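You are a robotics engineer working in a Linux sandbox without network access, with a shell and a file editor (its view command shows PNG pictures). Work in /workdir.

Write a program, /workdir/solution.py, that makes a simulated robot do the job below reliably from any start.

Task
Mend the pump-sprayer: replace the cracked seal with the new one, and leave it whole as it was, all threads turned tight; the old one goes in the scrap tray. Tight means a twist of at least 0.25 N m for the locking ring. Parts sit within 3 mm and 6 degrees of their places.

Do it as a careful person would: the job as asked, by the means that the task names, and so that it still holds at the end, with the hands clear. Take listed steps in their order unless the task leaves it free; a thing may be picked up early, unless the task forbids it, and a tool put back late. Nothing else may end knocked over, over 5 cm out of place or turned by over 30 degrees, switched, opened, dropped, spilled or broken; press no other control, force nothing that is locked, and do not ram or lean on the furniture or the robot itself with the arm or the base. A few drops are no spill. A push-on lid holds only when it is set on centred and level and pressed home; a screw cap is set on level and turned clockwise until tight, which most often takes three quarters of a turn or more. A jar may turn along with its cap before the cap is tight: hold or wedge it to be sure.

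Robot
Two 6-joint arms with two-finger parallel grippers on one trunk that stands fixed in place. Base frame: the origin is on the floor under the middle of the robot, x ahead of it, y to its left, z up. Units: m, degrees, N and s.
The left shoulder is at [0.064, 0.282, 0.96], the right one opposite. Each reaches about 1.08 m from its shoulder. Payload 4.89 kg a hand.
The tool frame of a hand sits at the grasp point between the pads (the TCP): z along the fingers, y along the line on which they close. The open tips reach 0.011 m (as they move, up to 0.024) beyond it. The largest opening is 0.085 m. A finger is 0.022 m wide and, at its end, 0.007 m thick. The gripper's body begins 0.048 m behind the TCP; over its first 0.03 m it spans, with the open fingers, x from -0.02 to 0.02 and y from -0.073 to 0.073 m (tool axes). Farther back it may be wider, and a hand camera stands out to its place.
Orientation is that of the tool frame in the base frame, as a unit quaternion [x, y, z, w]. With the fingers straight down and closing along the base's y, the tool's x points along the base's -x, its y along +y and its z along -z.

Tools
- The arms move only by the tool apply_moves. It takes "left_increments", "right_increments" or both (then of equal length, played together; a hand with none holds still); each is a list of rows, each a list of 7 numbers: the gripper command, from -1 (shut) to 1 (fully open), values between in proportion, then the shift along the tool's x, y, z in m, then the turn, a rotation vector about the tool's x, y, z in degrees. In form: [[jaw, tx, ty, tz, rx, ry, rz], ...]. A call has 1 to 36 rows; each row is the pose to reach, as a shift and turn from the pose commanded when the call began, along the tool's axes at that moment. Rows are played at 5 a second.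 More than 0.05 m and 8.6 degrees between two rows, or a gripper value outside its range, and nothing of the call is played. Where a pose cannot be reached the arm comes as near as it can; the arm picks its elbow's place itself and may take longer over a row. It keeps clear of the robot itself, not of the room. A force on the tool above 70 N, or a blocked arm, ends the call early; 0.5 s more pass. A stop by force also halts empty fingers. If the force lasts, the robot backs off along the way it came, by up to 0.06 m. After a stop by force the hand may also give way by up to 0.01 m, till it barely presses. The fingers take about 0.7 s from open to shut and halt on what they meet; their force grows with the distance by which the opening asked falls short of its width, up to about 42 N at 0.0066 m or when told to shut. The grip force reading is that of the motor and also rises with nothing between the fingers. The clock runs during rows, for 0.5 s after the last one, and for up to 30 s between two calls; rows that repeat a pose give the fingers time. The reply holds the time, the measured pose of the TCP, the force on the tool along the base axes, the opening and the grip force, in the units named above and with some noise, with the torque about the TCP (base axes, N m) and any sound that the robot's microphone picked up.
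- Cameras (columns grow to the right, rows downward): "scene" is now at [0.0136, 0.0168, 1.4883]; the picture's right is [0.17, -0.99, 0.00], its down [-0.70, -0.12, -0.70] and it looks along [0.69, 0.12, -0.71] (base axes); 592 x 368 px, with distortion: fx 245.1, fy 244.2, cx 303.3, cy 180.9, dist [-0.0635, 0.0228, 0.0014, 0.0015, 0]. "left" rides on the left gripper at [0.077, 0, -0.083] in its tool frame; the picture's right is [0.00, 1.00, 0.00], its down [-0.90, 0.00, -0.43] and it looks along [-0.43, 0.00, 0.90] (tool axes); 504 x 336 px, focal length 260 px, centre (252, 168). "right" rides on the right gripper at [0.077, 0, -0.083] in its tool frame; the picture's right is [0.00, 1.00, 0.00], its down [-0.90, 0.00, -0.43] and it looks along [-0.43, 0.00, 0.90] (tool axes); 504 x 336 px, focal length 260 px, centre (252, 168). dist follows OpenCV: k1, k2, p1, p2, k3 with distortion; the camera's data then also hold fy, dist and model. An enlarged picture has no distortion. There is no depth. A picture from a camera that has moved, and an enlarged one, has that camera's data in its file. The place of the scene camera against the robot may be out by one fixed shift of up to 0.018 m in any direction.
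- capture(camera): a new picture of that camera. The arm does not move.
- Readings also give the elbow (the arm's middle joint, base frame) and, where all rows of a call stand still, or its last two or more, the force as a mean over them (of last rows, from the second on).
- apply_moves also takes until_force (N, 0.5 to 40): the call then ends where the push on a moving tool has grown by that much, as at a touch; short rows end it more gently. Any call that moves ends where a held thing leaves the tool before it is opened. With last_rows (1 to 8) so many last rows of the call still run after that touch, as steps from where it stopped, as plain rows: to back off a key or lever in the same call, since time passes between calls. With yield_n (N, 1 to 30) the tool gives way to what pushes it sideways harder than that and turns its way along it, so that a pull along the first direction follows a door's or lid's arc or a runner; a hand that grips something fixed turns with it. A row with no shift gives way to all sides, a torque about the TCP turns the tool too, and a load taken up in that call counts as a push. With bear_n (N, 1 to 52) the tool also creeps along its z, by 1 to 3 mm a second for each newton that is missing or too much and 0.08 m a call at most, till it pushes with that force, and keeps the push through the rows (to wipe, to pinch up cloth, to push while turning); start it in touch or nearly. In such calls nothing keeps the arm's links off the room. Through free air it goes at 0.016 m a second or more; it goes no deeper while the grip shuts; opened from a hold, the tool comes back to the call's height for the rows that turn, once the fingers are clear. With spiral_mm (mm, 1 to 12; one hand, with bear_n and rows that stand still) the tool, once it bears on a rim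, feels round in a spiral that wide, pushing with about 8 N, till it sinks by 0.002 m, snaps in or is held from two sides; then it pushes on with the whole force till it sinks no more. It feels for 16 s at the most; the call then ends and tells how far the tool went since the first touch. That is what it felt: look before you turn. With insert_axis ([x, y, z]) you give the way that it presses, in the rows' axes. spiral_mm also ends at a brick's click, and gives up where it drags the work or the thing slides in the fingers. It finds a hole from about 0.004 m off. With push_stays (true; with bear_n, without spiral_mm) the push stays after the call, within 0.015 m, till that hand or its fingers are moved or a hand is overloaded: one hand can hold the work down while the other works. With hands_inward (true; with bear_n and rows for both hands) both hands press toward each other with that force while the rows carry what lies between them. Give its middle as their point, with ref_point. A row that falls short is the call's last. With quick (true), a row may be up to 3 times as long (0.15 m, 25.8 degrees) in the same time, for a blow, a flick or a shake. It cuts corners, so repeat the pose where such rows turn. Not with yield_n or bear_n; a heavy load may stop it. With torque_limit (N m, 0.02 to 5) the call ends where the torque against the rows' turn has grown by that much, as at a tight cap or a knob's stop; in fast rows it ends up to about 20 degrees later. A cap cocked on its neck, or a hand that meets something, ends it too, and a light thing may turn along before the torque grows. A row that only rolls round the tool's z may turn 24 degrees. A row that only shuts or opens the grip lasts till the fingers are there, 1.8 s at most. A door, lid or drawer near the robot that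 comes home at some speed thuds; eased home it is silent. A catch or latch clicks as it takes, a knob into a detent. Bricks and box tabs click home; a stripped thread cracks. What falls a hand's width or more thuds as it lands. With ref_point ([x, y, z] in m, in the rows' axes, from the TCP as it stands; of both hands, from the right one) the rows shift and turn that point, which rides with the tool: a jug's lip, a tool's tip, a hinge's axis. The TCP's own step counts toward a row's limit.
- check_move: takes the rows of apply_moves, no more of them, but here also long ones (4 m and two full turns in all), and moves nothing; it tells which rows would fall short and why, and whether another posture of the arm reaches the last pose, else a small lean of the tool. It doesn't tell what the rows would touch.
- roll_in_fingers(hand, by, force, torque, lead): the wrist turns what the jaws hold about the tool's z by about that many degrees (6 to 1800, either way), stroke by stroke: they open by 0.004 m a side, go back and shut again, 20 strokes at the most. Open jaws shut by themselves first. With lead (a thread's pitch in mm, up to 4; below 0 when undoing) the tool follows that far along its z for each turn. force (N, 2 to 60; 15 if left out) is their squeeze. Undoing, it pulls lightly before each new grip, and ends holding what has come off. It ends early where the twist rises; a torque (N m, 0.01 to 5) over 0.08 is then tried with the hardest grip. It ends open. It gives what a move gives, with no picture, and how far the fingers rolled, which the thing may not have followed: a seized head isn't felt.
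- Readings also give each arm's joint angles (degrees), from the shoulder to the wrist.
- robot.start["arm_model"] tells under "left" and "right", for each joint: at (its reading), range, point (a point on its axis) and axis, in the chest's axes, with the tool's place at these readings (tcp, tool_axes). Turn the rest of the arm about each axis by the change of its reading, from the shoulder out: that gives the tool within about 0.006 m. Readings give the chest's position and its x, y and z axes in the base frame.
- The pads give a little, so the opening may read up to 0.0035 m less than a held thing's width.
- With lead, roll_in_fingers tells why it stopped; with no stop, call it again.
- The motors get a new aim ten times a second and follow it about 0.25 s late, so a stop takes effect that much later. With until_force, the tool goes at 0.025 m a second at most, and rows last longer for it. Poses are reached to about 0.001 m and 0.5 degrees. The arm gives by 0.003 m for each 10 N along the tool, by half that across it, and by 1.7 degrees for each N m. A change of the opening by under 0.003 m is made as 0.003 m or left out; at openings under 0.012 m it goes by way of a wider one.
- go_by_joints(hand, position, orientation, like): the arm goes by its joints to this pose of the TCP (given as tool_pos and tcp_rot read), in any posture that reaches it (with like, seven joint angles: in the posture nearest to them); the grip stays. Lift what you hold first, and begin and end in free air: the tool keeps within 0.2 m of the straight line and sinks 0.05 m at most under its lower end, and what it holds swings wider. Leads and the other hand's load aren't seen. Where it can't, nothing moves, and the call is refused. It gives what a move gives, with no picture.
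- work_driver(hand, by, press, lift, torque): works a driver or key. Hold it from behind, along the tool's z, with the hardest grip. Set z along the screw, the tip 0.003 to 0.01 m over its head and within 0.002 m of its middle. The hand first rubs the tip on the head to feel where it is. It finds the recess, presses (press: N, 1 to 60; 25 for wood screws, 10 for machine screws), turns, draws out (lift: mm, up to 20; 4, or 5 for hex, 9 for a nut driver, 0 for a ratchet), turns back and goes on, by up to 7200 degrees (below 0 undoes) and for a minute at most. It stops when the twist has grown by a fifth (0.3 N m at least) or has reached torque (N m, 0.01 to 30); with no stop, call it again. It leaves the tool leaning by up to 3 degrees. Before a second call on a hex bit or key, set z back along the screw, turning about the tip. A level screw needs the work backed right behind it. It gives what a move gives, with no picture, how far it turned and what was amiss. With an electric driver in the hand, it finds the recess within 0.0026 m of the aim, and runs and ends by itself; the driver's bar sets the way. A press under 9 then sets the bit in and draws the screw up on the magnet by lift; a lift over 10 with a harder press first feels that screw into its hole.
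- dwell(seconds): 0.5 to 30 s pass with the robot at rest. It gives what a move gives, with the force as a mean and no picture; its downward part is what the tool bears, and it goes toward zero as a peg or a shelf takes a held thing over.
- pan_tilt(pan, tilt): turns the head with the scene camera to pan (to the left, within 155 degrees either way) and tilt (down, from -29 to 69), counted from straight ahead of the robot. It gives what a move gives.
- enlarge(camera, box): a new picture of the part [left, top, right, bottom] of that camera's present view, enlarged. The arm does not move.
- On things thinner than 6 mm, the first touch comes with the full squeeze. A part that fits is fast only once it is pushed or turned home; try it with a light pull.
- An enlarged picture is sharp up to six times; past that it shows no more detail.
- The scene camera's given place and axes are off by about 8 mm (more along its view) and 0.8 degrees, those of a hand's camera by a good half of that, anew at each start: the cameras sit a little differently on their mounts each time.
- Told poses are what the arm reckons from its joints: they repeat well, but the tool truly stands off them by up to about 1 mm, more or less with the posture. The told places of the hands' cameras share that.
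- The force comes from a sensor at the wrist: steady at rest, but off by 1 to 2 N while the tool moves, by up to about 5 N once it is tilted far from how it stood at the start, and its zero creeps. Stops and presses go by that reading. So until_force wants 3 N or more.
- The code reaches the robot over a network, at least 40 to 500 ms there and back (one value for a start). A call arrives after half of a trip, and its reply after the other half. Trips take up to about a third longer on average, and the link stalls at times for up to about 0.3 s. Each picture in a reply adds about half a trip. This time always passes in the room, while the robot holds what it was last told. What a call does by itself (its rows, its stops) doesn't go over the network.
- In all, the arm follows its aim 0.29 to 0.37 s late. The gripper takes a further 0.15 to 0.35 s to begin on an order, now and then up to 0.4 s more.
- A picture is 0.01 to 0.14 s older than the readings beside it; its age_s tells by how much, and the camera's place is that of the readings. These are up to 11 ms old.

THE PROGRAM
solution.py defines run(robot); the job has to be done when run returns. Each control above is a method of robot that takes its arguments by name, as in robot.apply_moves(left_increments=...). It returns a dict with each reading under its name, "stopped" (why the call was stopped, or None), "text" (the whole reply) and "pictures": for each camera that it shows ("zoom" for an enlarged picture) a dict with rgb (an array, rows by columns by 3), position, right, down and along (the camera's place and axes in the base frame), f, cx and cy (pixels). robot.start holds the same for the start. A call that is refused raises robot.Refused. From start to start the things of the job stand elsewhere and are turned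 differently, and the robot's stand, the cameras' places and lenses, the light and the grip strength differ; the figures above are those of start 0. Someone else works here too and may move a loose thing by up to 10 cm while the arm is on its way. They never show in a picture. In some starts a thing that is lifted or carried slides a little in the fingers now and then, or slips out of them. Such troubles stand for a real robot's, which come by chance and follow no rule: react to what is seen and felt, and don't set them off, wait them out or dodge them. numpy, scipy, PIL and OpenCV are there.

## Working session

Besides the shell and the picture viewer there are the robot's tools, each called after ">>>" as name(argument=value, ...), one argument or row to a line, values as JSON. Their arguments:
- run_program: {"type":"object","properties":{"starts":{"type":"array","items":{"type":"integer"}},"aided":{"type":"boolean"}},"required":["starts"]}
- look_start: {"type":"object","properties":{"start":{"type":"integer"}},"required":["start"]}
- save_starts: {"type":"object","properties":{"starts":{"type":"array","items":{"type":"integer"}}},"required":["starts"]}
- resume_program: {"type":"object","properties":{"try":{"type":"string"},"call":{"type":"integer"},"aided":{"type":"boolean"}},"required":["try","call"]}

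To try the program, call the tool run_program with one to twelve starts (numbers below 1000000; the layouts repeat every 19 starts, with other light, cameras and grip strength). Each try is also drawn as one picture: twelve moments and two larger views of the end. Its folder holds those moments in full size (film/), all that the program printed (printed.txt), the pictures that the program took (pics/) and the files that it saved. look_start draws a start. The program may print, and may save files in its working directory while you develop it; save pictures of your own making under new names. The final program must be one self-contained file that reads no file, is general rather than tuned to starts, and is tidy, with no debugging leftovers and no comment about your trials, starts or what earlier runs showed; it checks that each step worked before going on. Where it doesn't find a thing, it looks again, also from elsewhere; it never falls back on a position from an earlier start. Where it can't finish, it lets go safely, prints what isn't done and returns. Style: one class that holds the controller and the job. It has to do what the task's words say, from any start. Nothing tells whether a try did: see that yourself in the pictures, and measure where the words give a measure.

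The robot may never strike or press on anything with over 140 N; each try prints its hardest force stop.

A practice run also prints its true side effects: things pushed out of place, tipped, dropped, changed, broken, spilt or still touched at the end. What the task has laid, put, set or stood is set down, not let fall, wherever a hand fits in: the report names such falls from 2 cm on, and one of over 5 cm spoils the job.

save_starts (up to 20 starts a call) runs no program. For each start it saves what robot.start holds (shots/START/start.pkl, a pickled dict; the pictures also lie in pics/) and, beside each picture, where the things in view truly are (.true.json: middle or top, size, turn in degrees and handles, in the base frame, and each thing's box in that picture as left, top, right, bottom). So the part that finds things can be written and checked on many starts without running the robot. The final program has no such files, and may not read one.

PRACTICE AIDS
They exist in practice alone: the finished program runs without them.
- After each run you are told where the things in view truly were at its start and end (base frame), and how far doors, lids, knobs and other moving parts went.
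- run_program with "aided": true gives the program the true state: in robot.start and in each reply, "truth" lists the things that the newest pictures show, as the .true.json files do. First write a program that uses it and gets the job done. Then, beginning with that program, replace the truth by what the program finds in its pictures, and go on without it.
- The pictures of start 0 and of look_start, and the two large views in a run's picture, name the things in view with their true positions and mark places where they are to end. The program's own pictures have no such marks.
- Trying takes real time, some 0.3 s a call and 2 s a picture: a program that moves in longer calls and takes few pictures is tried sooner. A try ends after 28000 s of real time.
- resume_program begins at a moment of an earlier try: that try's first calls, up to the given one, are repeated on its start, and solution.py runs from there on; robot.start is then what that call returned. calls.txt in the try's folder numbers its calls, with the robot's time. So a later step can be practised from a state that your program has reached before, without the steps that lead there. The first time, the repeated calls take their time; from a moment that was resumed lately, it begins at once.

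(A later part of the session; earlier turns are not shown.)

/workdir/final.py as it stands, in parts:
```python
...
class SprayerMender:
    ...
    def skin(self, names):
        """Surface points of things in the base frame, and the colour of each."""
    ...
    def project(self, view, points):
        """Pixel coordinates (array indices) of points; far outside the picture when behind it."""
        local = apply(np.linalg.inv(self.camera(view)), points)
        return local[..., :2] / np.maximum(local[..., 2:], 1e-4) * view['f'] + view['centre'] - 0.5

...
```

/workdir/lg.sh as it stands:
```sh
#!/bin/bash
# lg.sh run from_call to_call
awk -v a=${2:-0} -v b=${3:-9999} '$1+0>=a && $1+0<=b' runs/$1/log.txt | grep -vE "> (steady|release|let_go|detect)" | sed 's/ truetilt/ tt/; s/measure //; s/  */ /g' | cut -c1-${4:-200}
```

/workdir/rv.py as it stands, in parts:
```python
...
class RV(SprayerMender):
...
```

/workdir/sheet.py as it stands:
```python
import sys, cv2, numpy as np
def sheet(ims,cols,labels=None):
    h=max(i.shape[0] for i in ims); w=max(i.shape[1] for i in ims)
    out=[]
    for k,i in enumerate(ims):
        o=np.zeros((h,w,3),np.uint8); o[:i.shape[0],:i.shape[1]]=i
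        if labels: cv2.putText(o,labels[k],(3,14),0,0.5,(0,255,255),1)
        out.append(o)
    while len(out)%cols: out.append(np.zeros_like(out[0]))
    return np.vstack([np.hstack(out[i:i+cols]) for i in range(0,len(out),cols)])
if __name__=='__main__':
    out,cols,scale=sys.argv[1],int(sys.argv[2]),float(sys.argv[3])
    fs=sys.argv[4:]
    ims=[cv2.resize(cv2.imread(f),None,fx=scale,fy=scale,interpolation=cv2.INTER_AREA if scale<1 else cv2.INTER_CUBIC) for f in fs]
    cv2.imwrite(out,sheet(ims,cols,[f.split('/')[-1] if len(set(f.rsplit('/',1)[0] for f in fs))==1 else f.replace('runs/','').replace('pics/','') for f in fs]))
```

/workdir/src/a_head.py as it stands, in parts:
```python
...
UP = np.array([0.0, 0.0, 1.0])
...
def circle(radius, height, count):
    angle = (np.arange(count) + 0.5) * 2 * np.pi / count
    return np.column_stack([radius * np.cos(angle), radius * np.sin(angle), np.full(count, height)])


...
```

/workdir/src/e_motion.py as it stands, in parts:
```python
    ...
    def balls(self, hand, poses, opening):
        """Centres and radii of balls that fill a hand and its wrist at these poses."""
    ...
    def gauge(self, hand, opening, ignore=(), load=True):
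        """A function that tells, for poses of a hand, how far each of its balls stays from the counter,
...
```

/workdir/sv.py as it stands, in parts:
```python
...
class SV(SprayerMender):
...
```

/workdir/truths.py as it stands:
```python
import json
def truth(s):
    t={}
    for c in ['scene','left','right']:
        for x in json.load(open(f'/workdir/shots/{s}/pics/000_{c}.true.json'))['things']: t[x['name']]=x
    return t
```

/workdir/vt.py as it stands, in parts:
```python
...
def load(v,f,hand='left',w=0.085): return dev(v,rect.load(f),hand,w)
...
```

```bash
cd /workdir; echo == 1; grep -n -B12 -A14 "in the way" runs/027_start1/log.txt | head -50 | cut -c1-170; echo == 2; grep -B14 -A30 "sticks" runs/027_start2/log.txt | head -70 | cut -c1-170
```

```text
== 1
231- 196  505.6    measure tank on None: ok e0.69 c0.88 at [640.1 -11.  909. ] lean 0.0 moved [ 0.7  0.1 -0.3] err [-0.7 -0.2 -1. ] truetilt 0 yawerr -0.8  
232- 197  505.6    measure barrel on left: ok e0.91 c1.00 at [ 661.9    4.4 1077.5] lean 1.5 moved [ 1.6  0.5 -2.4] err [-0.3 -1.3  1.5] truetilt 1 rel [ -0.1  -0.7 119.9
233- 200  514.8    guarded left stop short [-0.3  0.1  7.9] z 1105.4 F [-0.9  0.4  1.1]
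234- 200  514.8    > release left barrel tank
235- 201  516.9     grip left 0.046 -> 0.0464 N 0.0 F [-0.2  0.2 -0.4]
236- 203  518.6   measure tank on None: ok e0.67 c0.95 at [639.8 -11.1 910. ] lean 0.0 moved [-0.3 -0.2  1. ] err [-1.  -0.4 -0. ] truetilt 0 yawerr -0.8  
237- 203  518.6   measure barrel on tank: ok e0.92 c0.96 at [639.8 -10.3 985.5] lean 0.3 moved [-0.   0.4 -1. ] err [-0.9 -1.4  1.5] truetilt 0 rel [-0.7  0.3 75.5] 
238- 203  518.6  > transfer ring tank
239- 203  518.6   > take ring
240- 203  518.6    > grasp left ring
241- 203  518.6     travel left [640.1 244.5 979.5 210.    0.    0. ]
242- 205  530.3     guarded left stop short [ 0.4 -0.4 11.2] z 990.7 F [-0.2  0.7 -0.7]
243: 206  532.4     RAISE grasp RuntimeError('something is in the way of the left hand')
244: 206  532.4    RAISE take RuntimeError('something is in the way of the left hand')
245- 206  532.4   > review
246- 206  532.4    travel left [ 557.5   50.1 1269.6  143.4    0.     0. ]
247- 208  536.4    travel left [ 557.5   50.1 1269.6   68.4    0.     0. ]
248- 210  539.9    travel left [ 493.3   97.8 1269.6  113.4  -22.     0. ]
249- 212  542.6    travel left [ 397.   169.4 1229.6  143.4   20.     0. ]
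250- 214  546.1    travel left [ 557.5   50.1 1269.6  218.4    0.     0. ]
251- 216  550.5    travel left [ 493.3   97.8 1269.6  253.4  -15.     0. ]
252- 218  553.0    measure tank on None: ok e0.79 c0.91 at [639.8 -10.6 910. ] lean 0.0 moved [0.1 0.5 0. ] err [-0.9  0.1 -0. ] truetilt 0 yawerr 0.3  
253- 218  553.0    measure ring on None: ok e0.83 c0.91 at [639.9 244.7 910. ] lean 0.0 moved [-0.2  0.2 -0.4] err [-0.1 -0.3  0. ] truetilt 0  
254- 218  553.0    measure block on None: ok e0.84 c0.91 at [531.  149.3 910.9] lean 0.0 moved [-0.9 -0.4  1.3] err [-1.  -1.7  0.9] truetilt 0  
255- 218  553.0    measure tray on None: ok e0.95 c0.92 at [434.7  38.  910.5] lean 0.0 moved [-1.2  0.3  1. ] err [-1.3 -1.   1. ] truetilt 0  
256- 218  553.0   > take ring
257- 218  553.0    > grasp left ring
258- 218  553.0     travel left [639.9 244.7 979.  255.    0.    0. ]
== 2
  51  181.0     guarded right free short [-0.7  0.7  0.2] z 988.7 F [-1.3 -3.8 -1.7]
  52  183.6     grip right 0.0 -> 0.0175 N 43.8 F [-1.4 -4.4 -0.8]
  52  183.6    > grasp left plunger
  52  183.6     travel left [ 669.6   51.1 1161.5  179.1    0.     0. ]
  55  193.3     measure tank on None: ok e0.61 c0.84 at [670.6  51.5 910.2] lean 0.0 moved [ 1.   0.5 -0.2] err [1.4 0.1 0.2] truetilt 0 yawerr 0.1  
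  55  193.3     measure plunger on tank: ok e0.91 c1.00 at [ 670.4   51.8 1020.3] lean 0.2 moved [-0.2  0.2  0.1] err [1.4 0.6 0.3] truetilt 0 rel [ -0.3  -0.1 110.1] 
  57  199.3     guarded left free short [0.4 0.8 0.3] z 1116.6 F [-0.5 -0.1  0.3]
  58  199.3     measure tank on None: ok e0.70 c0.88 at [670.9  51.7 909.4] lean 0.0 moved [ 0.3  0.2 -0.8] err [ 1.8  0.3 -0.6] truetilt 0 yawerr 0.1  
  58  199.3     measure plunger on tank: ok e0.94 c1.00 at [ 670.9   51.9 1019.2] lean 0.2 moved [ 0.2 -0.1 -0.3] err [ 1.8  0.7 -0.8] truetilt 0 rel [ -0.2   0.  109.8] 
  59  202.8     grip left 0.0 -> 0.041 N 43.8 F [-0.7 -1.3  1.5]
  60  206.2    guarded left stop short [  0.1  -0.1 -41.7] z 1155.4 F [-0.7  0.  -2.6]
  61  209.5    guarded left free short [0.6 0.3 0.2] z 1117.1 F [ 0.  -0.1 -0.1]
  61  209.5    > release left plunger tank
  62  211.7     grip left 0.062 -> 0.0627 N 0.0 F [0.  0.1 0.5]
  63  213.6    RAISE take RuntimeError('the plunger sticks')
  63  213.6   > review
  63  213.6    travel left [ 591.    99.9 1270.5  148.9    0.     0. ]
  65  218.5    travel left [ 591.    99.9 1270.5   73.9    0.     0. ]
  67  222.4    travel left [ 522.5  141.2 1270.5  118.9  -22.     0. ]
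  69  225.6    travel left [ 419.7  203.2 1230.5  148.9   20.     0. ]
  71  229.3    travel left [ 591.    99.9 1270.5  223.9    0.     0. ]
  73  234.2    travel left [ 522.5  141.2 1270.5  258.9  -15.     0. ]
  75  237.2    measure tank on None: ok e0.76 c0.88 at [670.1  52.5 910.8] lean 0.0 moved [-0.8  0.8  1.4] err [0.9 1.1 0.8] truetilt 0 yawerr -0.2  
  75  237.2    measure block on None: ok e0.75 c0.99 at [499.2 257.9 910.5] lean 0.0 moved [ 1.   0.8 -0.5] err [2.2 0.9 0.5] truetilt 0  
  75  237.2    measure tray on None: ok e0.88 c0.99 at [411.6 115.4 909.6] lean 0.0 moved [ 0.5  0.2 -0.2] err [1.6 0.4 0.1] truetilt 0  
  75  237.2    measure new seal on None: ok e0.90 c0.97 at [569.8 -37.9 910.4] lean 0.0 moved [0.6 1.  0.2] err [1.8 1.1 0.4] truetilt 0  
  75  237.2   > take plunger
  75  237.2    > steady
  75  237.2    > grasp left plunger
  75  237.2     travel left [ 670.7   53.  1161.8  253.8    0.     0. ]
  78  252.0     measure tank on None: ok e0.80 c0.90 at [669.6  53.  910.5] lean 0.0 moved [-0.4  0.4 -0.3] err [0.5 1.6 0.5] truetilt 0 yawerr -0.2  
  78  252.0     measure plunger on tank: ok e0.98 c1.00 at [ 670.    53.2 1020.1] lean 0.1 moved [-0.3 -0.3 -0.4] err [1.  1.2 0.1] truetilt 0 rel [ -0.1   0.4 109.6] 
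  80  258.0     guarded left free short [ 0.1  0.2 -0.3] z 1115.8 F [ 0.1 -0.3  0.4]
  81  258.0     measure tank on None: ok e0.82 c0.94 at [669.6  52.8 910.2] lean 0.0 moved [-0.1 -0.2 -0.3] err [0.4 1.4 0.2] truetilt 0 yawerr -0.2  
  81  258.0     measure plunger on tank: ok e0.94 c1.00 at [ 669.8   52.7 1019.4] lean 0.4 moved [-0.1 -0.3 -0.4] err [ 0.8  1.1 -0.6] truetilt 0 rel [  0.1   0.2 109.2] 
  82  261.4     grip left 0.0 -> 0.041 N 43.1 F [-0.1 -0.1  0.3]
  83  267.0    guarded left free short [-0.3  0.   0.1] z 1196.7 F [ 0.   0.  -0.3]
  84  267.0    measure plunger on left: ok e0.90 c1.00 at [ 669.7   52.7 1100.4] lean 0.4 moved [ 0.2 -0.   0.1] err [ 0.8  1.1 -0.6] truetilt 0 rel [ 0.4 -0.8 96.3] w 41
  84  267.0   > set_down left plunger block
  84  267.0    travel left [ 485.3  262.1 1068.8  254.8    0.4   -0.2]
  86  276.9    guarded left free short [0.9 0.  0.5] z 1069.3 F [ 0.2 -0.2  0.4]
  87  276.9    measure block on None: ok e0.98 c0.98 at [498.4 258.1 909.8] lean 0.0 moved [-0.8  0.2 -0.7] err [ 1.4  1.1 -0.2] truetilt 0  
  88  276.9    measure plunger on left: ok e0.86 c0.99 at [486.5 263.3 973.1] lean 0.6 moved [-0.3  1.4  0.1] err [ 0.8  0.9 -0.9] truetilt 1 rel [-0.9 -0.2 96.2] w 41.0 
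  91  285.3    guarded left stop short [-0.1 -0.2  5.3] z 1011.0 F [ 0.2 -0.5  1.5]
  91  285.3    > release left plunger block
```

```bash
cd /workdir; ./lg.sh 027_start7 29 145 170 | grep -v travel
```

```text
 29 61.4 > calibrate left
 29 61.4 = True counter 910.1 {'left': array([-2.1, 2.4, 7.1]), 'right': array([ 0. , -1.4, -10.6])}
 29 61.4 tank on None: ok e0.62 c0.87 at [599. 63. 914.2] lean 0.0 moved [-3.2 -0.3 4.1] err [1.5 0.7 3.2] tt 2 yawerr 0.6 
 29 61.4 block on None: ok e0.72 c0.92 at [424.6 255.9 910.3] lean 0.0 moved [-1.3 -2.2 0.2] err [-1.4 -1.1 0.3] tt 0 
 29 61.4 tray on None: ok e0.85 c0.95 at [328.2 183.8 909.8] lean 0.0 moved [ 0.4 -1.5 -0.3] err [-0.8 -0.2 0.3] tt 0 
 29 61.4 new seal on None: ok e0.66 c0.84 at [535.9 31.5 910.5] lean 0.0 moved [-1. 0.2 0.4] err [-0.1 0.5 0.5] tt 1 
 29 61.4 > touch_counter
 31 105.8 guarded left free short [ 0.3 -0.7 -0.2] z 943.9 F [-0.1 0.1 0.4]
 32 108.2 guarded left stop short [ 0.3 -0.8 7.5] z 933.6 F [-0.4 0.1 1. ]
 33 109.6 = None counter 909.6 {'left': array([-2.1, 2.4, 7.1]), 'right': array([ 0. , -1.4, -10.6])}
 33 109.6 > calibrate left
 33 109.6 = True counter 909.6 {'left': array([-2.1, 2.2, 7.2]), 'right': array([ 0. , -1.4, -10.6])}
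 33 109.6 > calibrate right
 33 109.6 = True counter 909.6 {'left': array([-2.1, 2.2, 7.2]), 'right': array([ -0. , -2.7, -10.1])}
 33 109.6 tank on None: ok e0.62 c0.87 at [599. 62.9 914.2] lean 0.0 moved [-0.1 -0.1 0.1] err [1.4 0.6 3.2] tt 2 yawerr 0.4 
 33 109.6 block on None: ok e0.72 c0.90 at [426.5 256.8 911.3] lean 0.0 moved [1.9 0.8 1. ] err [ 0.5 -0.2 1.3] tt 0 
 33 109.6 tray on None: ok e0.85 c0.95 at [327.9 183.8 909.3] lean 0.0 moved [-0.2 -0.1 -0.5] err [-1.1 -0.2 -0.2] tt 0 
 33 109.6 new seal on None: ok e0.67 c0.84 at [535.8 31.4 910.6] lean 0.0 moved [-0.1 -0.1 0.1] err [-0.2 0.4 0.6] tt 1 
 33 109.6 > make_room
 33 109.6 > shift_tank
 34 129.0 > grasp right tank
 36 136.2 tank on None: ok e0.61 c0.85 at [599. 63.5 913.8] lean 0.0 moved [-0. 0.5 -0.5] err [1.4 1.1 2.8] tt 2 yawerr 0.4 
 38 142.8 guarded right free short [ 0.2 0.3 -0. ] z 1084.5 F [-0.6 -0.1 -0.3]
 39 142.8 tank on None: ok e0.65 c0.96 at [599. 63.5 912.8] lean 0.0 moved [ 0. 0. -1.] err [1.5 1.1 1.8] tt 2 yawerr 0.4 
 40 146.0 grip right 0.0 -> 0.0568 N 32.9 F [-0.5 -0.3 -0.9]
 43 153.8 guarded right stop short [-0.3 0. 9.6] z 1084.7 F [ 0.3 -1. -3.4]
 44 156.1 grip right 0.078 -> 0.0781 N 0.0 F [ 0.1 -0.5 -0.8]
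 46 158.2 tank on None: ok e0.52 c0.87 at [655.7 93.3 912.9] lean 0.0 moved [ 0.2 -1.4 0.2] err [ 2.2 -2.8 1.9] tt 2 yawerr -0.1 
 46 158.2 > transfer plunger block
 46 158.2 > take plunger
 48 171.7 guarded right free short [-0.2 0.3 0. ] z 1031.1 F [ 1.9 -0.9 -2. ]
 49 171.7 tank on None: ok e0.54 c0.73 at [654.5 94.2 912.2] lean 0.0 moved [-1.2 0.8 -0.7] err [ 0.9 -2. 1.2] tt 2 yawerr -1.0 
 51 178.2 guarded right free short [ 0.2 -0.1 0.5] z 990.7 F [ 2.3 -1.4 -2.7]
 52 180.7 grip right 0.0 -> 0.0176 N 33.1 F [ 0.9 -1.4 -1.9]
 52 180.7 > grasp left plunger
 54 186.7 tank on None: ok e0.52 c0.81 at [655. 91.7 911.6] lean 0.0 moved [ 0.5 -2.5 -0.6] err [ 1.4 -3.5 0.6] tt 2 yawerr 0.0 
 54 186.7 plunger on tank: ok e0.93 c1.00 at [ 654.7 92. 1020.8] lean 0.6 moved [-0.3 0.3 -0.8] err [ 0.2 -1.2 -0.2] tt 2 rel [ -0.4 -0.1 109.2] 
 56 192.3 guarded left free short [ 0.1 -0.4 -0.1] z 1116.7 F [-0.4 -0.1 0.4]
 57 192.3 tank on None: ok e0.59 c0.83 at [655.1 92.1 911.2] lean 0.0 moved [ 0.2 0.4 -0.4] err [ 1.6 -3.1 0.2] tt 2 yawerr 0.0 
 57 192.3 plunger on tank: ok e0.84 c1.00 at [ 654.7 92.5 1020.1] lean 0.8 moved [-0.2 0.1 -0.2] err [ 0.3 -0.8 -0.9] tt 2 rel [ -0.6 -0.2 108.9] 
 58 195.7 grip left 0.0 -> 0.0416 N 32.6 F [-0.8 0.4 0.5]
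 59 201.1 guarded left free short [-0.3 -0.2 -0.1] z 1198.0 F [-0.3 -0.1 -0.6]
 60 201.1 plunger on left: ok e0.84 c0.89 at [ 652.4 93.8 1101.7] lean 2.3 moved [-2. 1.5 0.6] err [-1.1 0.5 -1.3] tt 2 rel [ 2.4 2.7 96.2] w 41.6 N 32.4
 60 201.1 > set_down left plunger block
 62 210.8 guarded left free short [-0.1 0.1 0.3] z 1069.9 F [-0.4 0.1 0.4]
 63 210.8 block on None: ok e0.98 c0.97 at [425.7 256.7 910.2] lean 0.0 moved [-0.8 -0.1 -1.1] err [-0.3 -0.3 0.2] tt 0 
 64 210.8 plunger on left: ok e0.80 c0.89 at [472.5 276.2 973.8] lean 0.6 moved [1. 0.3 0.2] err [-1. 0.2 -1.2] tt 1 rel [ 1.3 3.1 96.1] w 41.6 N 33.0
 66 219.7 guarded left free short [-0.1 -0.4 -0.2] z 1068.1 F [-0.2 -0.5 0.3]
 67 219.7 block on None: ok e0.99 c1.00 at [425.6 256.6 909.5] lean 0.0 moved [-0.1 -0.1 -0.7] err [-0.4 -0.4 -0.5] tt 0 
 68 219.7 plunger on left: ok e0.80 c0.88 at [430.3 237.2 972.1] lean 0.4 moved [-0.4 0.1 0.1] err [-0.6 -0. -0.9] tt 0 rel [ 1.7 3.1 95.9] w 41.6 N 32.6
 71 228.1 guarded left stop short [0.1 0.4 5.7] z 1010.3 F [-0.1 -0.1 1.7]
 72 230.2 grip left 0.062 -> 0.062 N 0.0 F [ 0.2 -0.1 0.9]
 74 232.0 block on None: ok e0.88 c0.96 at [426.1 256.8 909.1] lean 0.0 moved [ 0.5 0.2 -0.4] err [ 0.1 -0.2 -0.9] tt 0 
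 74 232.0 plunger on block: ok e0.95 c0.98 at [406.9 238.1 914.8] lean 0.4 moved [-0.2 -0. 0.8] err [-0.1 -0.3 -0.2] tt 0 rel [-26.9 0.4 5.7] 
 74 232.0 > transfer ring None
 74 232.0 > take ring
 74 232.0 > unscrew
 74 232.0 > grasp left ring
 76 242.4 guarded left free short [ 0.7 -0.2 0. ] z 1116.2 F [0.2 0. 0.7]
 77 242.4 tank on None: ok e0.53 c0.86 at [653.9 93.5 911.1] lean 0.0 moved [-1.3 1.4 -0.1] err [ 0.3 -1.7 0.1] tt 2 yawerr 0.0 
 77 242.4 ring on tank: ok e0.85 c0.86 at [ 653.8 93.9 1047.8] lean 0.7 moved [-0.1 0.4 0.7] err [-0.1 0.8 0.8] tt 2 rel [ -0.4 0.1 136.7] 
 79 248.1 guarded left free short [-0.6 0.3 -0.2] z 1071.6 F [0.2 0.2 0.5]
 80 248.1 tank on None: FAIL e0.49 c-1.00 at [653.9 93.5 911.1] lean 0.0 moved [0. 0. 0.] err [ 0.3 -1.7 0.1] tt 2 yawerr 0.0 
 80 248.1 ring on tank: ok e0.83 c0.89 at [ 653.6 94.2 1048.4] lean 1.7 moved [-0.2 0.3 0.6] err [ 0. -0. 1.4] tt 2 rel [ -0.8 0.1 137.3] 
 81 251.4 grip left 0.0 -> 0.0572 N 32.4 F [ 1. -2.4 0.8]
 83 263.6 screw 278.0 False az 301.8 z 1075.1 T [0.34, -0.3, -0.04] F [-1.1 0.6 -0.4]
 84 265.6 grip left 0.076 -> 0.0759 N 0.1 F [ 0. -0.3 0. ]
 85 267.5 > grasp left ring
 88 277.1 tank on None: FAIL e0.50 c-1.00 at [653.9 93.5 911.1] lean 0.0 moved [0. 0. 0.] err [ 1.3 -1.7 0.1] tt 2 yawerr -1.0 
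 88 277.1 ring on tank: ok e0.83 c0.84 at [ 653.7 94.4 1051.3] lean 1.2 moved [-0.6 -0. -0.1] err [-0.3 1.1 1.3] tt 2 rel [ -0.9 0.2 140.3] 
 90 282.8 guarded left free short [ 0. -0.1 -0.6] z 1074.7 F [-0.6 0. 0.5]
 91 282.8 tank on None: FAIL e0.48 c-1.00 at [653.9 93.5 911.1] lean 0.0 moved [0. 0. 0.] err [ 1.3 -1.7 0.1] tt 2 yawerr -1.0 
 91 282.8 ring on tank: ok e0.93 c0.94 at [ 653.5 94.3 1050.5] lean 1.1 moved [-0.2 -0.2 -0.9] err [-0.4 1. 0.5] tt 2 rel [ -0.9 -0. 139.4] 
 92 285.9 grip left 0.0 -> 0.0572 N 32.8 F [ 0. -0.3 0.2]
 94 298.1 screw 278.0 False az 309.7 z 1078.2 T [0.1, -0.27, 0.03] F [ 1. 0.8 -0.6]
 95 300.3 grip left 0.076 -> 0.0759 N 0.2 F [ 0. -0.2 -0.3]
 96 302.2 > grasp left ring
 99 312.1 tank on None: FAIL e0.49 c-1.00 at [653.9 93.5 911.1] lean 0.0 moved [0. 0. 0.] err [ 1.3 -1.7 0.1] tt 2 yawerr -1.0 
 99 312.1 ring on tank: ok e0.84 c0.86 at [ 653.7 94.4 1054.5] lean 1.4 moved [-0.8 -0. 0.9] err [-0.2 1. 1.5] tt 2 rel [ -0.9 0.2 143.4] 
 101 317.6 guarded left free short [0. 0. 0.2] z 1078.7 F [-0.3 0. 0.1]
 102 317.6 tank on None: FAIL e0.47 c-1.00 at [653.9 93.5 911.1] lean 0.0 moved [0. 0. 0.] err [ 1.3 -1.7 0.1] tt 2 yawerr -1.0 
 102 317.6 ring on tank: ok e0.90 c0.93 at [ 653.5 94.4 1053.8] lean 1.4 moved [-0.2 -0. -0.7] err [-0.3 1. 0.8] tt 2 rel [ -1. 0. 142.7] 
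 103 320.5 grip left 0.0 -> 0.0561 N 32.8 F [-0.3 -0.3 3.1]
 105 332.6 screw 278.0 False az 302.1 z 1082.3 T [0.08, 0.01, 0.0] F [ 0.1 -0.2 2.6]
 106 336.2 guarded left free short [ 0.2 -0.1 -0.7] z 1125.8 F [-0.2 0.1 -0.8]
 107 336.2 ring on left: ok e0.92 c0.94 at [ 653.6 94.4 1099.6] lean 2.5 moved [-1.2 -0.2 -0.8] err [-0.9 0.7 -0.5] tt 2 rel [-0.5 0.1 26.2] w 55.2 N 31.5
 107 336.2 > set_down left ring None
 109 348.5 guarded left free short [ 0.4 -0.7 -0.6] z 965.2 F [-0.3 -0.3 0.2]
 110 348.5 ring on left: ok e0.91 c0.98 at [520.1 139.4 939.5] lean 0.4 moved [-0.2 0.1 0.5] err [-0.8 0.3 -0.5] tt 1 rel [-0.7 0.3 25.7] w 55.2 N 31.5
 113 354.9 guarded left stop short [0.6 0. 6.7] z 936.0 F [-0.1 -0.9 1.6]
 114 357.2 grip left 0.076 -> 0.0763 N 0.1 F [-0.5 -0.3 0.5]
 116 359.1 ring on None: ok e0.90 c0.94 at [521. 139.5 909.9] lean 0.7 moved [ 0.3 -0.4 -0.4] err [-1.2 0.5 -0.1] tt 0 
 116 359.1 > transfer barrel block
 116 359.1 > take barrel
 116 359.1 > grasp left barrel
 118 363.8 tank on None: ok e0.58 c0.80 at [651.9 94.7 910.7] lean 0.0 moved [-1.9 1.3 -0.4] err [-0.6 -0.5 -0.3] tt 2 yawerr -1.0 
 118 363.8 barrel on tank: ok e0.94 c1.00 at [653. 94.4 986.3] lean 0.8 moved [ 1.1 -0.3 1.6] err [ 0.5 -1.2 1.3] tt 2 rel [ 0.7 0.8 75.6] 
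 120 369.4 guarded left free short [-0.8 0.2 0.3] z 1100.6 F [ 0.3 -0.3 0.7]
 121 369.4 tank on None: ok e0.66 c0.78 at [651.9 95.1 910.2] lean 0.0 moved [-0. 0.3 -0.5] err [-0.7 -0.1 -0.8] tt 2 yawerr -1.0 
 121 369.4 barrel on tank: ok e0.91 c1.00 at [652.6 94.7 985.2] lean 0.6 moved [-0.3 -0.1 -0.6] err [ 0.1 -0.6 0.2] tt 2 rel [ 0.7 0.5 75. ] 
 122 372.4 grip left 0.0 -> 0.0268 N 32.7 F [0.2 0. 0.4]
 123 378.4 guarded left free short [ 0.8 0.3 -0.1] z 1195.7 F [-0.1 0.2 -0.8]
 124 378.4 barrel on left: ok e0.86 c0.88 at [ 651. 94.9 1081.1] lean 1.7 moved [-2.4 -0.1 1. ] err [ 0.2 -1. 1.1] tt 2 rel [ -0.4 1.3 114.6] w 26.8 N 32.5
 124 378.4 > set_down left barrel block
 126 387.5 guarded left free short [0.1 0.1 0.1] z 1085.8 F [-0.5 0. 0. ]
 127 387.5 block on None: ok e0.85 c0.96 at [425.8 256.9 909.3] lean 0.0 moved [-0.3 0.1 0.2] err [-0.2 -0.1 -0.7] tt 0 
 128 387.5 barrel on left: ok e0.78 c0.97 at [460.8 305.6 970.1] lean 3.9 moved [ 1.8 7.7 -1.1] err [ 0.6 4.3 -1. ] tt 0 rel [ -8. 3.6 115.5] w 26.8 N 32.4
 131 393.8 guarded left stop short [ 0.4 -0.4 49.9] z 1074.3 F [-0.2 0.4 1.1]
 134 398.9 guarded left stop short [ 0.2 0.1 34.1] z 1058.5 F [-0.7 0.3 0.4]
 137 404.8 guarded left stop short [-0. 0.6 5.9] z 1030.3 F [-0.6 0.3 1.1]
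 138 406.8 grip left 0.046 -> 0.046 N 0.0 F [-0.6 0.2 0.1]
 140 408.7 block on None: ok e0.84 c0.97 at [425.7 252.2 909.7] lean 0.0 moved [-0.1 -4.7 0.4] err [-1.3 -1.8 -0.3] tt 0 
 140 408.7 barrel on block: ok e0.94 c0.99 at [446.3 273.1 915.6] lean 0.1 moved [-0.1 -0. 0.7] err [-0.8 -0.8 0.6] tt 0 rel [29.4 0.4 6. ] 
 140 408.7 > transfer old seal tray
 140 408.7 > take old seal
 140 408.7 > grasp left old seal
 142 415.7 guarded left free short [-0.1 0.3 -0.4] z 1128.8 F [-0.2 0.2 -0.1]
 143 415.7 tank on None: FAIL e0.40 c-1.00 at [651.9 95.1 910.2] lean 0.0 moved [0. 0. 0.] err [ 0.3 -0.1 -0.8] tt 2 yawerr -1.0 
 143 415.7 old seal on tank: FAIL e0.00 c-1.00 at [ 651.9 95.1 1054.2] lean 0.0 moved [0. 0. 0.] err [ 204.9 -179.9 94.2] tt 0 rel [ 0. 0. 144.] 
 143 415.7 > find old seal
```

```bash
cd /workdir; ls runs/027_start7/m12* runs/027_start7/m14*; python3 sheet.py tmp/o.png 3 1 runs/027_start7/m121_barrel.jpg runs/027_start7/m124_barrel.jpg runs/027_start7/m127_block.jpg runs/027_start7/m128_barrel.jpg runs/027_start7/m140_barrel.jpg runs/027_start7/m143_tank_FAIL.jpg; ./lg.sh 027_start2 91 999 150 | grep -E "transfer|find|RAISE|FAIL|review|!!"
```

```text
runs/027_start7/m121_barrel.jpg
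runs/027_start7/m121_tank.jpg
runs/027_start7/m124_barrel.jpg
runs/027_start7/m127_block.jpg
runs/027_start7/m128_barrel.jpg
runs/027_start7/m140_barrel.jpg
runs/027_start7/m140_block.jpg
runs/027_start7/m143_oldseal_FAIL.jpg
runs/027_start7/m143_tank_FAIL.jpg
runs/027_start7/m147_oldseal_FAIL.jpg
runs/027_start7/m147_tank_FAIL.jpg
runs/027_start7/m149_oldseal_FAIL.jpg
runs/027_start7/m149_tank_FAIL.jpg
 94 289.3 > transfer ring None
 137 423.0 > transfer barrel block
 156 468.8 > transfer old seal tray
 178 522.5 > transfer new seal tank
 203 578.2 > transfer barrel tank
 221 619.7 > transfer ring tank
 473 1116.1 > transfer plunger tank
```

View /workdir/tmp/o.png

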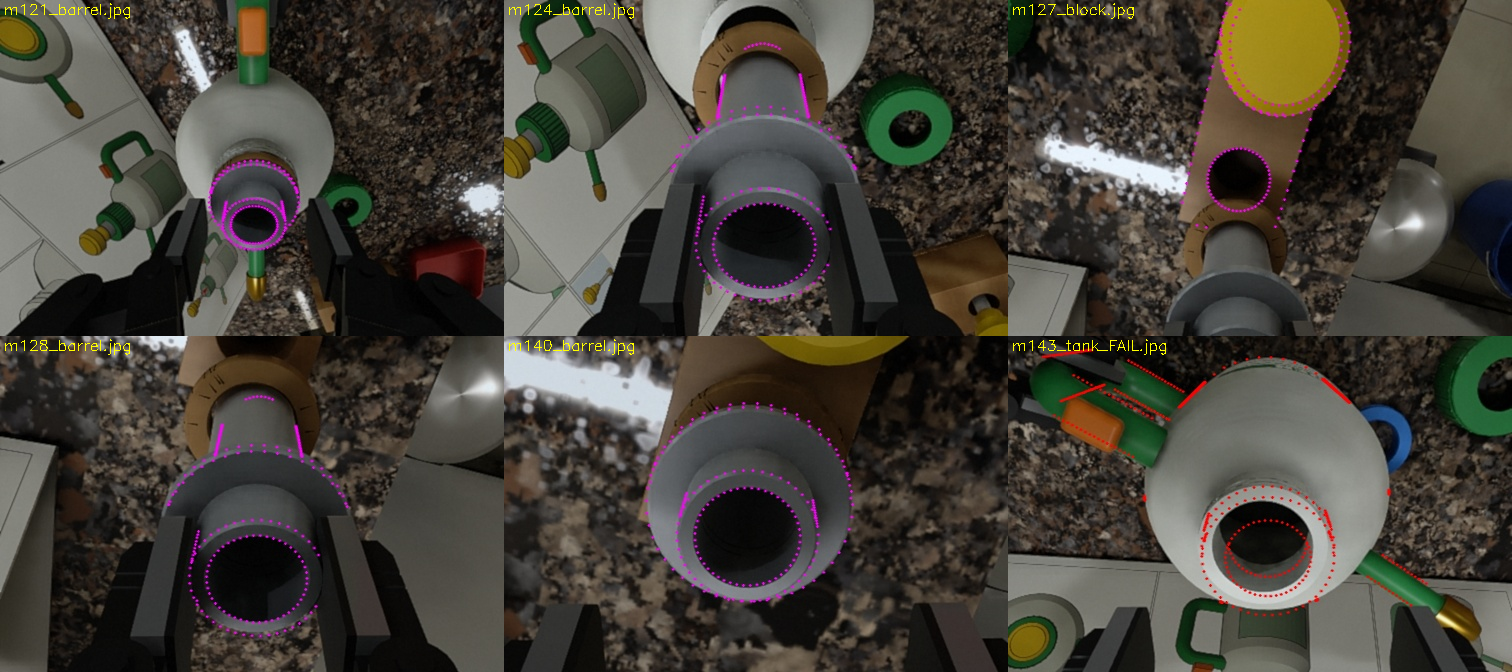

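```bash
cd /workdir; ./lg.sh 027_start2 221 473 150 | grep -vE "travel|grip " | awk '!/screw -1.5/ || NR%6==0' | head -90
```

```text
 221 619.7 tank on None: ok e0.76 c0.92 at [670. 52.4 911.5] lean 0.0 moved [-0. -0.2 1.7] err [0.8 1. 1.5] tt 0 yawerr -0.2 
 221 619.7 barrel on tank: ok e0.94 c0.98 at [669.8 53. 984.9] lean 0.1 moved [ 0.1 0.2 -0.3] err [ 0.8 -0. 0.9] tt 0 rel [-0.6 -0. 73.4] 
 221 619.7 > transfer ring tank
 221 619.7 > take ring
 221 619.7 > grasp left ring
 223 632.1 guarded left free short [0.7 0.5 1. ] z 980.1 F [-0.1 0.5 0.1]
 224 632.1 ring on None: ok e0.93 c0.97 at [550.2 138. 909.9] lean 1.0 moved [ 0.5 -0.2 -0.2] err [ 1.1 1.2 -0.1] tt 0 
 226 634.8 ring on None: ok e0.86 c0.95 at [550.2 138.2 909.8] lean 0.7 moved [-0. 0.3 -0.1] err [ 1.1 1.4 -0.2] tt 0 
 228 640.4 guarded left free short [-0.1 0.2 0.2] z 934.0 F [0.1 0.2 0.3]
 229 640.4 ring on None: ok e0.86 c0.97 at [550.2 138.4 909.6] lean 0.6 moved [-0. 0.2 -0.1] err [ 1.1 1.6 -0.4] tt 0 
 231 646.3 guarded left free short [-0.1 0.3 -0.7] z 963.7 F [-0.1 0.4 -0.4]
 232 646.3 ring on left: ok e0.92 c0.97 at [550.3 138.2 939. ] lean 0.7 moved [ 0.4 -0.5 0.1] err [0.4 1.4 0. ] tt 1 rel [ 0.3 -0.4 24.7] w 56.2 N 43.
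 232 646.3 > set_down left ring tank
 234 653.3 guarded left free short [-0.1 -0.2 -0.2] z 1125.4 F [0.2 0.4 0.4]
 235 653.3 tank on None: ok e0.88 c0.97 at [670.3 52.8 910.5] lean 0.0 moved [ 0.3 0.3 -1.1] err [1.1 1.4 0.5] tt 0 yawerr -0.2 
 236 653.3 ring on left: ok e0.93 c0.98 at [ 677.3 76.7 1100.4] lean 0.4 moved [ 0.3 0.4 -0.3] err [ 1.2 1.6 -0.6] tt 1 rel [-0.2 -0.5 25. ] w 56.2 N 
 239 661.0 guarded left stop short [-0. -0.3 20.6] z 1086.1 F [-0.9 0.3 0.8]
 242 665.6 guarded left stop short [ 0.2 0.1 20.4] z 1085.9 F [-0.7 0.7 1.4]
 245 670.2 guarded left stop short [ 0.4 0.3 20.8] z 1086.3 F [-0.1 0.8 1.3]
 248 675.1 guarded left stop short [ 0.2 -0.6 18.8] z 1084.3 F [-0.4 0.5 0.3]
 251 679.6 guarded left stop short [-0. -0.6 20.6] z 1086.1 F [-0.6 0.1 1. ]
 254 684.2 guarded left stop short [ 0.5 0.3 20.6] z 1086.1 F [-0.6 0.4 1.1]
 257 689.1 guarded left stop short [-0.4 -0.4 20.4] z 1085.9 F [-0.6 0.4 1.2]
 260 693.8 guarded left stop short [-0.1 -0.1 20.7] z 1086.2 F [-0.6 0.5 1.6]
 263 698.4 guarded left stop short [ 0.3 -0.6 20.5] z 1086.0 F [-0.6 0.6 1.1]
 266 703.0 guarded left stop short [ 0.6 0. 18.8] z 1084.3 F [-0.4 0.9 1.2]
 269 707.6 guarded left stop short [-0. -0.3 18.9] z 1084.4 F [-0.5 0.4 1.3]
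 272 712.1 guarded left stop short [ 0.2 0.2 20.6] z 1086.1 F [-0.1 0.3 1. ]
 275 716.6 guarded left stop short [-0.7 0.2 20.5] z 1086.0 F [-0.4 0.6 1. ]
 279 725.2 guarded left free short [-0.2 -0.2 -0.2] z 1124.7 F [-0.5 0.7 -0.1]
 280 725.2 tank on None: ok e0.75 c0.98 at [669. 50.9 910.3] lean 0.0 moved [-1.3 -1.8 -0.2] err [-0.2 -0.5 0.3] tt 0 yawerr -0.2 
 281 725.2 ring on left: ok e0.89 c0.98 at [ 677. 76.4 1099.9] lean 0.2 moved [-0.1 -0.2 0.2] err [ 1. 1.4 -0.1] tt 0 rel [-0. -0.5 24.8] w 55.9 N 43.
 284 732.8 guarded left stop short [ 0.1 -0.3 20.7] z 1086.0 F [-0.3 0.3 1.4]
 287 737.4 guarded left stop short [ 0.2 -0.1 20.8] z 1086.1 F [-0.6 0.4 1.2]
 290 742.0 guarded left stop short [ 0.6 -0.4 18.7] z 1084.0 F [-0.6 0.1 -0.5]
 293 746.4 guarded left stop short [-0.3 0.4 19.2] z 1084.5 F [-1.2 0.8 1.2]
 296 751.1 guarded left stop short [ 0.3 0.1 20.6] z 1085.9 F [-0.3 0.9 0.6]
 299 755.6 guarded left stop short [ 0.3 0.3 21. ] z 1086.3 F [-0.2 1.2 0.5]
 302 760.4 guarded left stop short [-0.2 0.2 20.6] z 1085.9 F [-0.6 1.1 1.1]
 305 764.9 guarded left stop short [-0.4 0. 20.7] z 1086.0 F [-0.7 0.4 1.2]
 308 769.5 guarded left stop short [ 0.9 -0.4 20.8] z 1086.1 F [-1.2 0.3 1.3]
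 311 774.0 guarded left stop short [ 0.4 0. 19.6] z 1084.9 F [-0.3 0.3 0.9]
 314 778.5 guarded left stop short [ 0.2 0.2 20.8] z 1086.1 F [0.5 0.8 1.4]
 317 783.2 guarded left stop short [ 0.4 0.8 20.7] z 1086.0 F [-0.5 1.9 1.6]
 320 787.7 guarded left stop short [-0.4 -0.2 21.3] z 1086.6 F [-0.9 1.6 1.8]
 324 793.0 tank on None: ok e0.74 c0.98 at [668.5 51. 910.1] lean 0.0 moved [-0.5 0.1 -0.2] err [ 0.4 -0.4 0.1] tt 0 yawerr -2.2 
 325 793.0 ring on left: ok e0.97 c0.98 at [ 675.9 74.7 1100.3] lean 0.6 moved [-0.1 0.3 0.1] err [ 0.8 1.6 -0.7] tt 1 rel [-0.3 -0.3 24.7] w 55.9 N 4
 328 800.6 guarded left stop short [-0.2 -0.1 18.9] z 1084.1 F [-0.4 0.3 1.4]
 331 805.0 guarded left stop short [-0.4 0.1 20.7] z 1085.9 F [-0.8 0.5 1. ]
 334 809.6 guarded left stop short [-0. -0.2 18.9] z 1084.1 F [-0.5 0.3 1.3]
 337 814.2 guarded left stop short [-0.2 -0.4 18.8] z 1084.0 F [0. 0.5 0.5]
 340 818.6 guarded left stop short [ 0.2 0.6 20.8] z 1086.0 F [-0.3 0.6 1.2]
 343 823.3 guarded left stop short [ 0.5 0. 20.9] z 1086.1 F [-0.3 2.2 1.9]
 346 827.9 guarded left stop short [ 0.2 0.2 20.9] z 1086.1 F [-0.5 1.4 1.5]
 349 832.6 guarded left stop short [ 0.2 0.4 21. ] z 1086.2 F [-0.7 0.7 1.3]
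 352 837.2 guarded left stop short [ 0.6 0.1 19.6] z 1084.8 F [0.1 0.3 0.8]
 355 842.0 guarded left stop short [-0.3 -0.2 19.4] z 1084.6 F [-0.5 0.6 1.2]
 358 846.5 guarded left stop short [ 0.8 0.1 20.7] z 1085.9 F [0.2 0.3 1.4]
 361 851.2 guarded left stop short [ 0.6 0.5 21.1] z 1086.3 F [-0.5 1.9 1.6]
 364 855.8 guarded left stop short [-0.2 0.4 21.3] z 1086.5 F [-0.5 1.3 0.5]
 368 861.0 tank on None: ok e0.78 c0.98 at [667. 52.3 910.2] lean 0.0 moved [-1.5 1.3 0.2] err [-1.1 0.9 0.2] tt 0 yawerr -2.2 
 369 861.0 ring on left: ok e0.94 c0.98 at [ 675.4 74.8 1098.9] lean 1.1 moved [ 0.4 0.2 -0.5] err [ 1.3 1.6 -1.1] tt 1 rel [-0.6 -0.6 25.2] w 55.1 N 
 372 868.7 guarded left stop short [-0.1 0.6 18.8] z 1084.5 F [-0.3 1. 1.3]
 375 873.2 guarded left stop short [ 0.2 -0. 20.3] z 1086.0 F [-0.1 0.5 1.1]
 378 878.0 guarded left stop short [-0.4 0.6 18.6] z 1084.3 F [-0.5 0.6 2.1]
 381 882.4 guarded left stop short [ 0.4 -0.4 18.7] z 1084.4 F [-0.4 0.7 0.9]
 384 887.0 guarded left stop short [-0.2 0.5 18.7] z 1084.4 F [0.1 0.1 0.7]
 387 891.6 guarded left stop short [ 0.4 0.1 20.3] z 1086.0 F [-0.5 0.6 1.2]
 390 896.2 guarded left stop short [-0.3 0.3 20.6] z 1086.3 F [-0.6 0.5 0.8]
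 393 900.8 guarded left stop short [-0.3 0.5 20.4] z 1086.1 F [-0.4 0.9 0.7]
 396 905.5 guarded left stop short [-0.2 0.3 20.3] z 1086.0 F [-0.4 0.6 1.2]
 399 910.4 guarded left stop short [ 0.4 -0.1 18.6] z 1084.3 F [-1.1 1.1 1.3]
 402 915.0 guarded left stop short [ 0.4 0.3 18.6] z 1084.3 F [0. 0.7 0.4]
 405 919.5 guarded left stop short [ 0.3 0.8 20.6] z 1086.3 F [-0.5 1.5 0.6]
 408 924.0 guarded left stop short [-0.4 1.1 20.5] z 1086.2 F [-1.3 1.4 1.5]
 412 929.2 tank on None: ok e0.73 c0.98 at [666.3 51.7 910. ] lean 0.0 moved [-0.7 -0.6 -0.2] err [ 0.1 -0.7 0. ] tt 0 yawerr -5.2 
 413 929.2 ring on left: ok e0.97 c0.99 at [ 674.1 75.1 1099.8] lean 0.1 moved [-0.2 -0.4 0.6] err [ 1.1 1.1 -0.2] tt 0 rel [-0.1 -0.6 24.6] w 55.1 N 
 416 936.9 guarded left stop short [ 0.1 -0.1 20.9] z 1086.0 F [-1. 0.6 0.9]
 419 941.4 guarded left stop short [-0.1 0.6 21. ] z 1086.1 F [-0.9 0.7 0.7]
 422 946.5 guarded left stop short [-0.2 0.9 13.1] z 1078.2 F [-0.7 1.2 0.5]
 424 950.6 > screw_on
 426 967.2 guarded right free short [ 0.2 0.6 -0.1] z 1028.1 F [-1.9 -3.8 -0.8]
 427 967.2 tank on None: ok e0.58 c0.74 at [665.7 51. 910.5] lean 0.0 moved [-0.6 -0.7 0.4] err [-0.5 -1.4 0.5] tt 0 yawerr -4.9 
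 429 973.7 guarded right free short [-0.4 -0.7 0.4] z 988.9 F [-2.9 -3.7 -1. ]
 430 976.1 > grasp left ring
 432 978.9 tank on None: ok e0.70 c0.80 at [664.8 51.6 910.9] lean 0.0 moved [-0.9 0.6 0.4] err [-0.3 -0.8 0.9] tt 0 yawerr 0.1 
 432 978.9 ring on tank: ok e0.90 c0.92 at [ 664.9 53.5 1054. ] lean 0.4 moved [-0.3 0. -0.4] err [-0.1 0.4 0. ] tt 0 rel [ -1.8 0.5 143.1] 
 434 984.6 guarded left free short [-0. -0.2 0.3] z 1078.3 F [-0.7 1.2 0.5]
 435 984.6 tank on None: ok e0.69 c0.83 at [665.1 52. 910.8] lean 0.0 moved [ 0.3 0.4 -0.1] err [ 1. -0.4 0.8] tt 0 yawerr 0.1 
 435 984.6 ring on tank: ok e0.97 c0.97 at [ 665.2 53.9 1053.7] lean 0.7 moved [ 0. -0.1 -0.2] err [ 0.2 0.7 -0.3] tt 0 rel [ -1.8 0.5 142.9] 
```

```bash
cd /workdir; cat > tmp/t2.py <<'EOF'
import sys; sys.path.insert(0,'/workdir')
from rv import *
import matplotlib; matplotlib.use('Agg'); import matplotlib.pyplot as plt
s=RV('runs/027_start1',203)
fig,ax=plt.subplots(figsize=(9,9)); ax.imshow(s.room.T>0,origin='lower',extent=(.1,1.2,-.7,.7),cmap='gray',alpha=.3)
sc=ax.scatter(*s.fixtures[:,:2].T,c=s.fixtures[:,2],s=3); plt.colorbar(sc)
p=s.skin(s.places)[0]; ax.plot(*p[:,:2].T,'r,')
c,r=s.balls('left',np.array([.6401,.2445,.9907,210,0,0]),.076)
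for a,b in zip(c,r): ax.add_patch(plt.Circle(a[:2],b,fill=False))
ax.set_xlim(.3,1); ax.set_ylim(-.2,.55); ax.set_aspect('equal'); plt.savefig('tmp/o.png',dpi=80)
from truths import truth; print(truth(1).get('leaflet'))
EOF
python3 tmp/t2.py; ./lg.sh 027_start1 98 112 150; ./lg.sh 027_start1 218 226 150; ls runs/027_start1/m22*; grep -E "^ ?20[3-6] " runs/027_start1/calls.txt
```

```text
 98 295.6 guarded left free short [ 0.1 0.1 -0.1] z 1076.8 F [-1.2 0.9 0.3]
 99 295.6 tank on None: ok e0.76 c0.90 at [641.1 -10.7 909.7] lean 0.0 moved [ 0.3 0.2 -0.1] err [ 0.3 0. -0.3] tt 0 yawerr 0.2 
 99 295.6 ring on tank: ok e0.98 c0.94 at [ 641.7 -10.6 1052.6] lean 0.9 moved [ 0.2 -0. -0.3] err [ 0.5 -0.7 0.6] tt 0 rel [ 0.1 0.6 142.8] 
 100 298.5 grip left 0.0 -> 0.0552 N 22.9 F [-0.3 -0.6 -0.3]
 102 310.3 screw 278.0 False az 299.2 z 1079.7 T [-0.01, -0.1, -0.01] F [-0.6 0.1 -0.8]
 103 313.8 guarded left free short [ 0.2 -0.2 -0.6] z 1123.5 F [-0.5 0.6 -0.4]
 104 313.8 ring on left: ok e0.93 c0.93 at [ 640.9 -11.1 1098.7] lean 0.4 moved [ 0.4 0.5 -0.4] err [-0.2 -1. -0.3] tt 0 rel [ 0.2 0.4 24.8] w 55.2 N 
 104 313.8 > set_down left ring None
 104 313.8 travel left [640.4 245. 964.4 269.9 0.4 0. ]
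 106 326.2 guarded left free short [-0.5 0.5 0.1] z 964.5 F [-1. -0.1 -1.1]
 107 326.2 ring on left: ok e0.91 c0.95 at [640.1 245.2 939.5] lean 0.3 moved [ 0.6 -0.3 -0.2] err [ 0.1 -0.7 -0.5] tt 0 rel [ 0.4 -0.2 25. ] w 55.2 N
 110 331.7 guarded left stop short [ 0.4 -0.3 6.7] z 935.3 F [-1. 0.3 0.4]
 111 333.6 grip left 0.076 -> 0.0763 N 0.1 F [-1.4 0.1 -0.4]
 218 553.0 tank on None: ok e0.79 c0.91 at [639.8 -10.6 910. ] lean 0.0 moved [0.1 0.5 0. ] err [-0.9 0.1 -0. ] tt 0 yawerr 0.3 
 218 553.0 ring on None: ok e0.83 c0.91 at [639.9 244.7 910. ] lean 0.0 moved [-0.2 0.2 -0.4] err [-0.1 -0.3 0. ] tt 0 
 218 553.0 block on None: ok e0.84 c0.91 at [531. 149.3 910.9] lean 0.0 moved [-0.9 -0.4 1.3] err [-1. -1.7 0.9] tt 0 
 218 553.0 tray on None: ok e0.95 c0.92 at [434.7 38. 910.5] lean 0.0 moved [-1.2 0.3 1. ] err [-1.3 -1. 1. ] tt 0 
 218 553.0 > take ring
 218 553.0 > grasp left ring
 218 553.0 travel left [639.9 244.7 979. 255. 0. 0. ]
 220 574.5 guarded left free short [-0.4 0.3 0.2] z 979.2 F [-0.3 -0.6 0.7]
 221 574.5 ring on None: ok e0.90 c0.97 at [639.3 244.7 910.5] lean 1.2 moved [-0.7 0. 0.4] err [-0.5 -0.2 0.5] tt 0 
 223 579.1 guarded left free short [-0.4 0.4 -0.4] z 934.1 F [-1.1 0. 0.2]
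 224 579.1 ring on None: ok e0.92 c0.97 at [640.1 244.8 910.1] lean 0.6 moved [ 0.8 0. -0.4] err [ 0. -0.1 0.1] tt 0 
 225 581.4 grip left 0.0 -> 0.0568 N 24.1 F [-1.2 -0.2 -0.1]
 226 584.1 guarded left free short [ 0.2 -0.2 0.4] z 964.9 F [-0.7 0.1 -1.3]
runs/027_start1/m221_ring.jpg
runs/027_start1/m224_ring.jpg
runs/027_start1/m227_ring.jpg
203 518.7 s enlarge
204 522.5 s apply_moves
205 530.3 s apply_moves
206 532.4 s apply_movesTraceback (most recent call last):
  File "/workdir/tmp/t2.py", line 3, in <module>
    import matplotlib; matplotlib.use('Agg'); import matplotlib.pyplot as plt
    ^^^^^^^^^^^^^^^^^
ModuleNotFoundError: No module named 'matplotlib'
```

```bash
cd /workdir; cat > tmp/t2.py <<'EOF'
import sys; sys.path.insert(0,'/workdir')
from sv import *
import pickle
s=SV('runs/027_start1'); st=pickle.load(open('runs/027_start1/state_203_transfer.pkl','rb')); s.places=st['places']; s.fixtures=st['fixtures']; s.room=st['room'].astype(float)
c,r=s.balls('left',np.array([.6401,.2445,.9907,210,0,0]),.076)
ims=[]
for i in (0,1,3,4,5,10):
    v=s.all[i]; im=v['raw'][:,:,::-1].copy()
    edge=s.cells[(s.room>0)&(s.room<.003)]+UP*s.counter
    for u in s.project(v,edge): cv2.circle(im,tuple(np.int32(u.clip(-99,999))),1,(0,255,0),-1)
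    for u,a,b in zip(s.project(v,c),c,r): cv2.circle(im,tuple(np.int32(u.clip(-99,999))),int(b*v['f']/np.linalg.norm(a-v['told'][:3,3])),(255,0,255),1) if a[2]<1.1 else 0
    ims.append(im)
cv2.imwrite('tmp/o.jpg',np.vstack([np.hstack(ims[:3]),np.hstack(ims[3:])]))
print(truth(1).get('leaflet'), s.gauge('left',.076)(np.array([[.6401,.2445,.9907,210,0,0]]))*1000)
EOF
python3 tmp/t2.py
```

```text
None [[ 39.   49.5  39.   49.5  58.   71.   89.3 140.8  38.6  49.   38.6  49.   50.9  47.2  53.7  70.2 128.8 168.8 205.8 240.8  68.3 177.8 262.8 259.4 262.8]]
```

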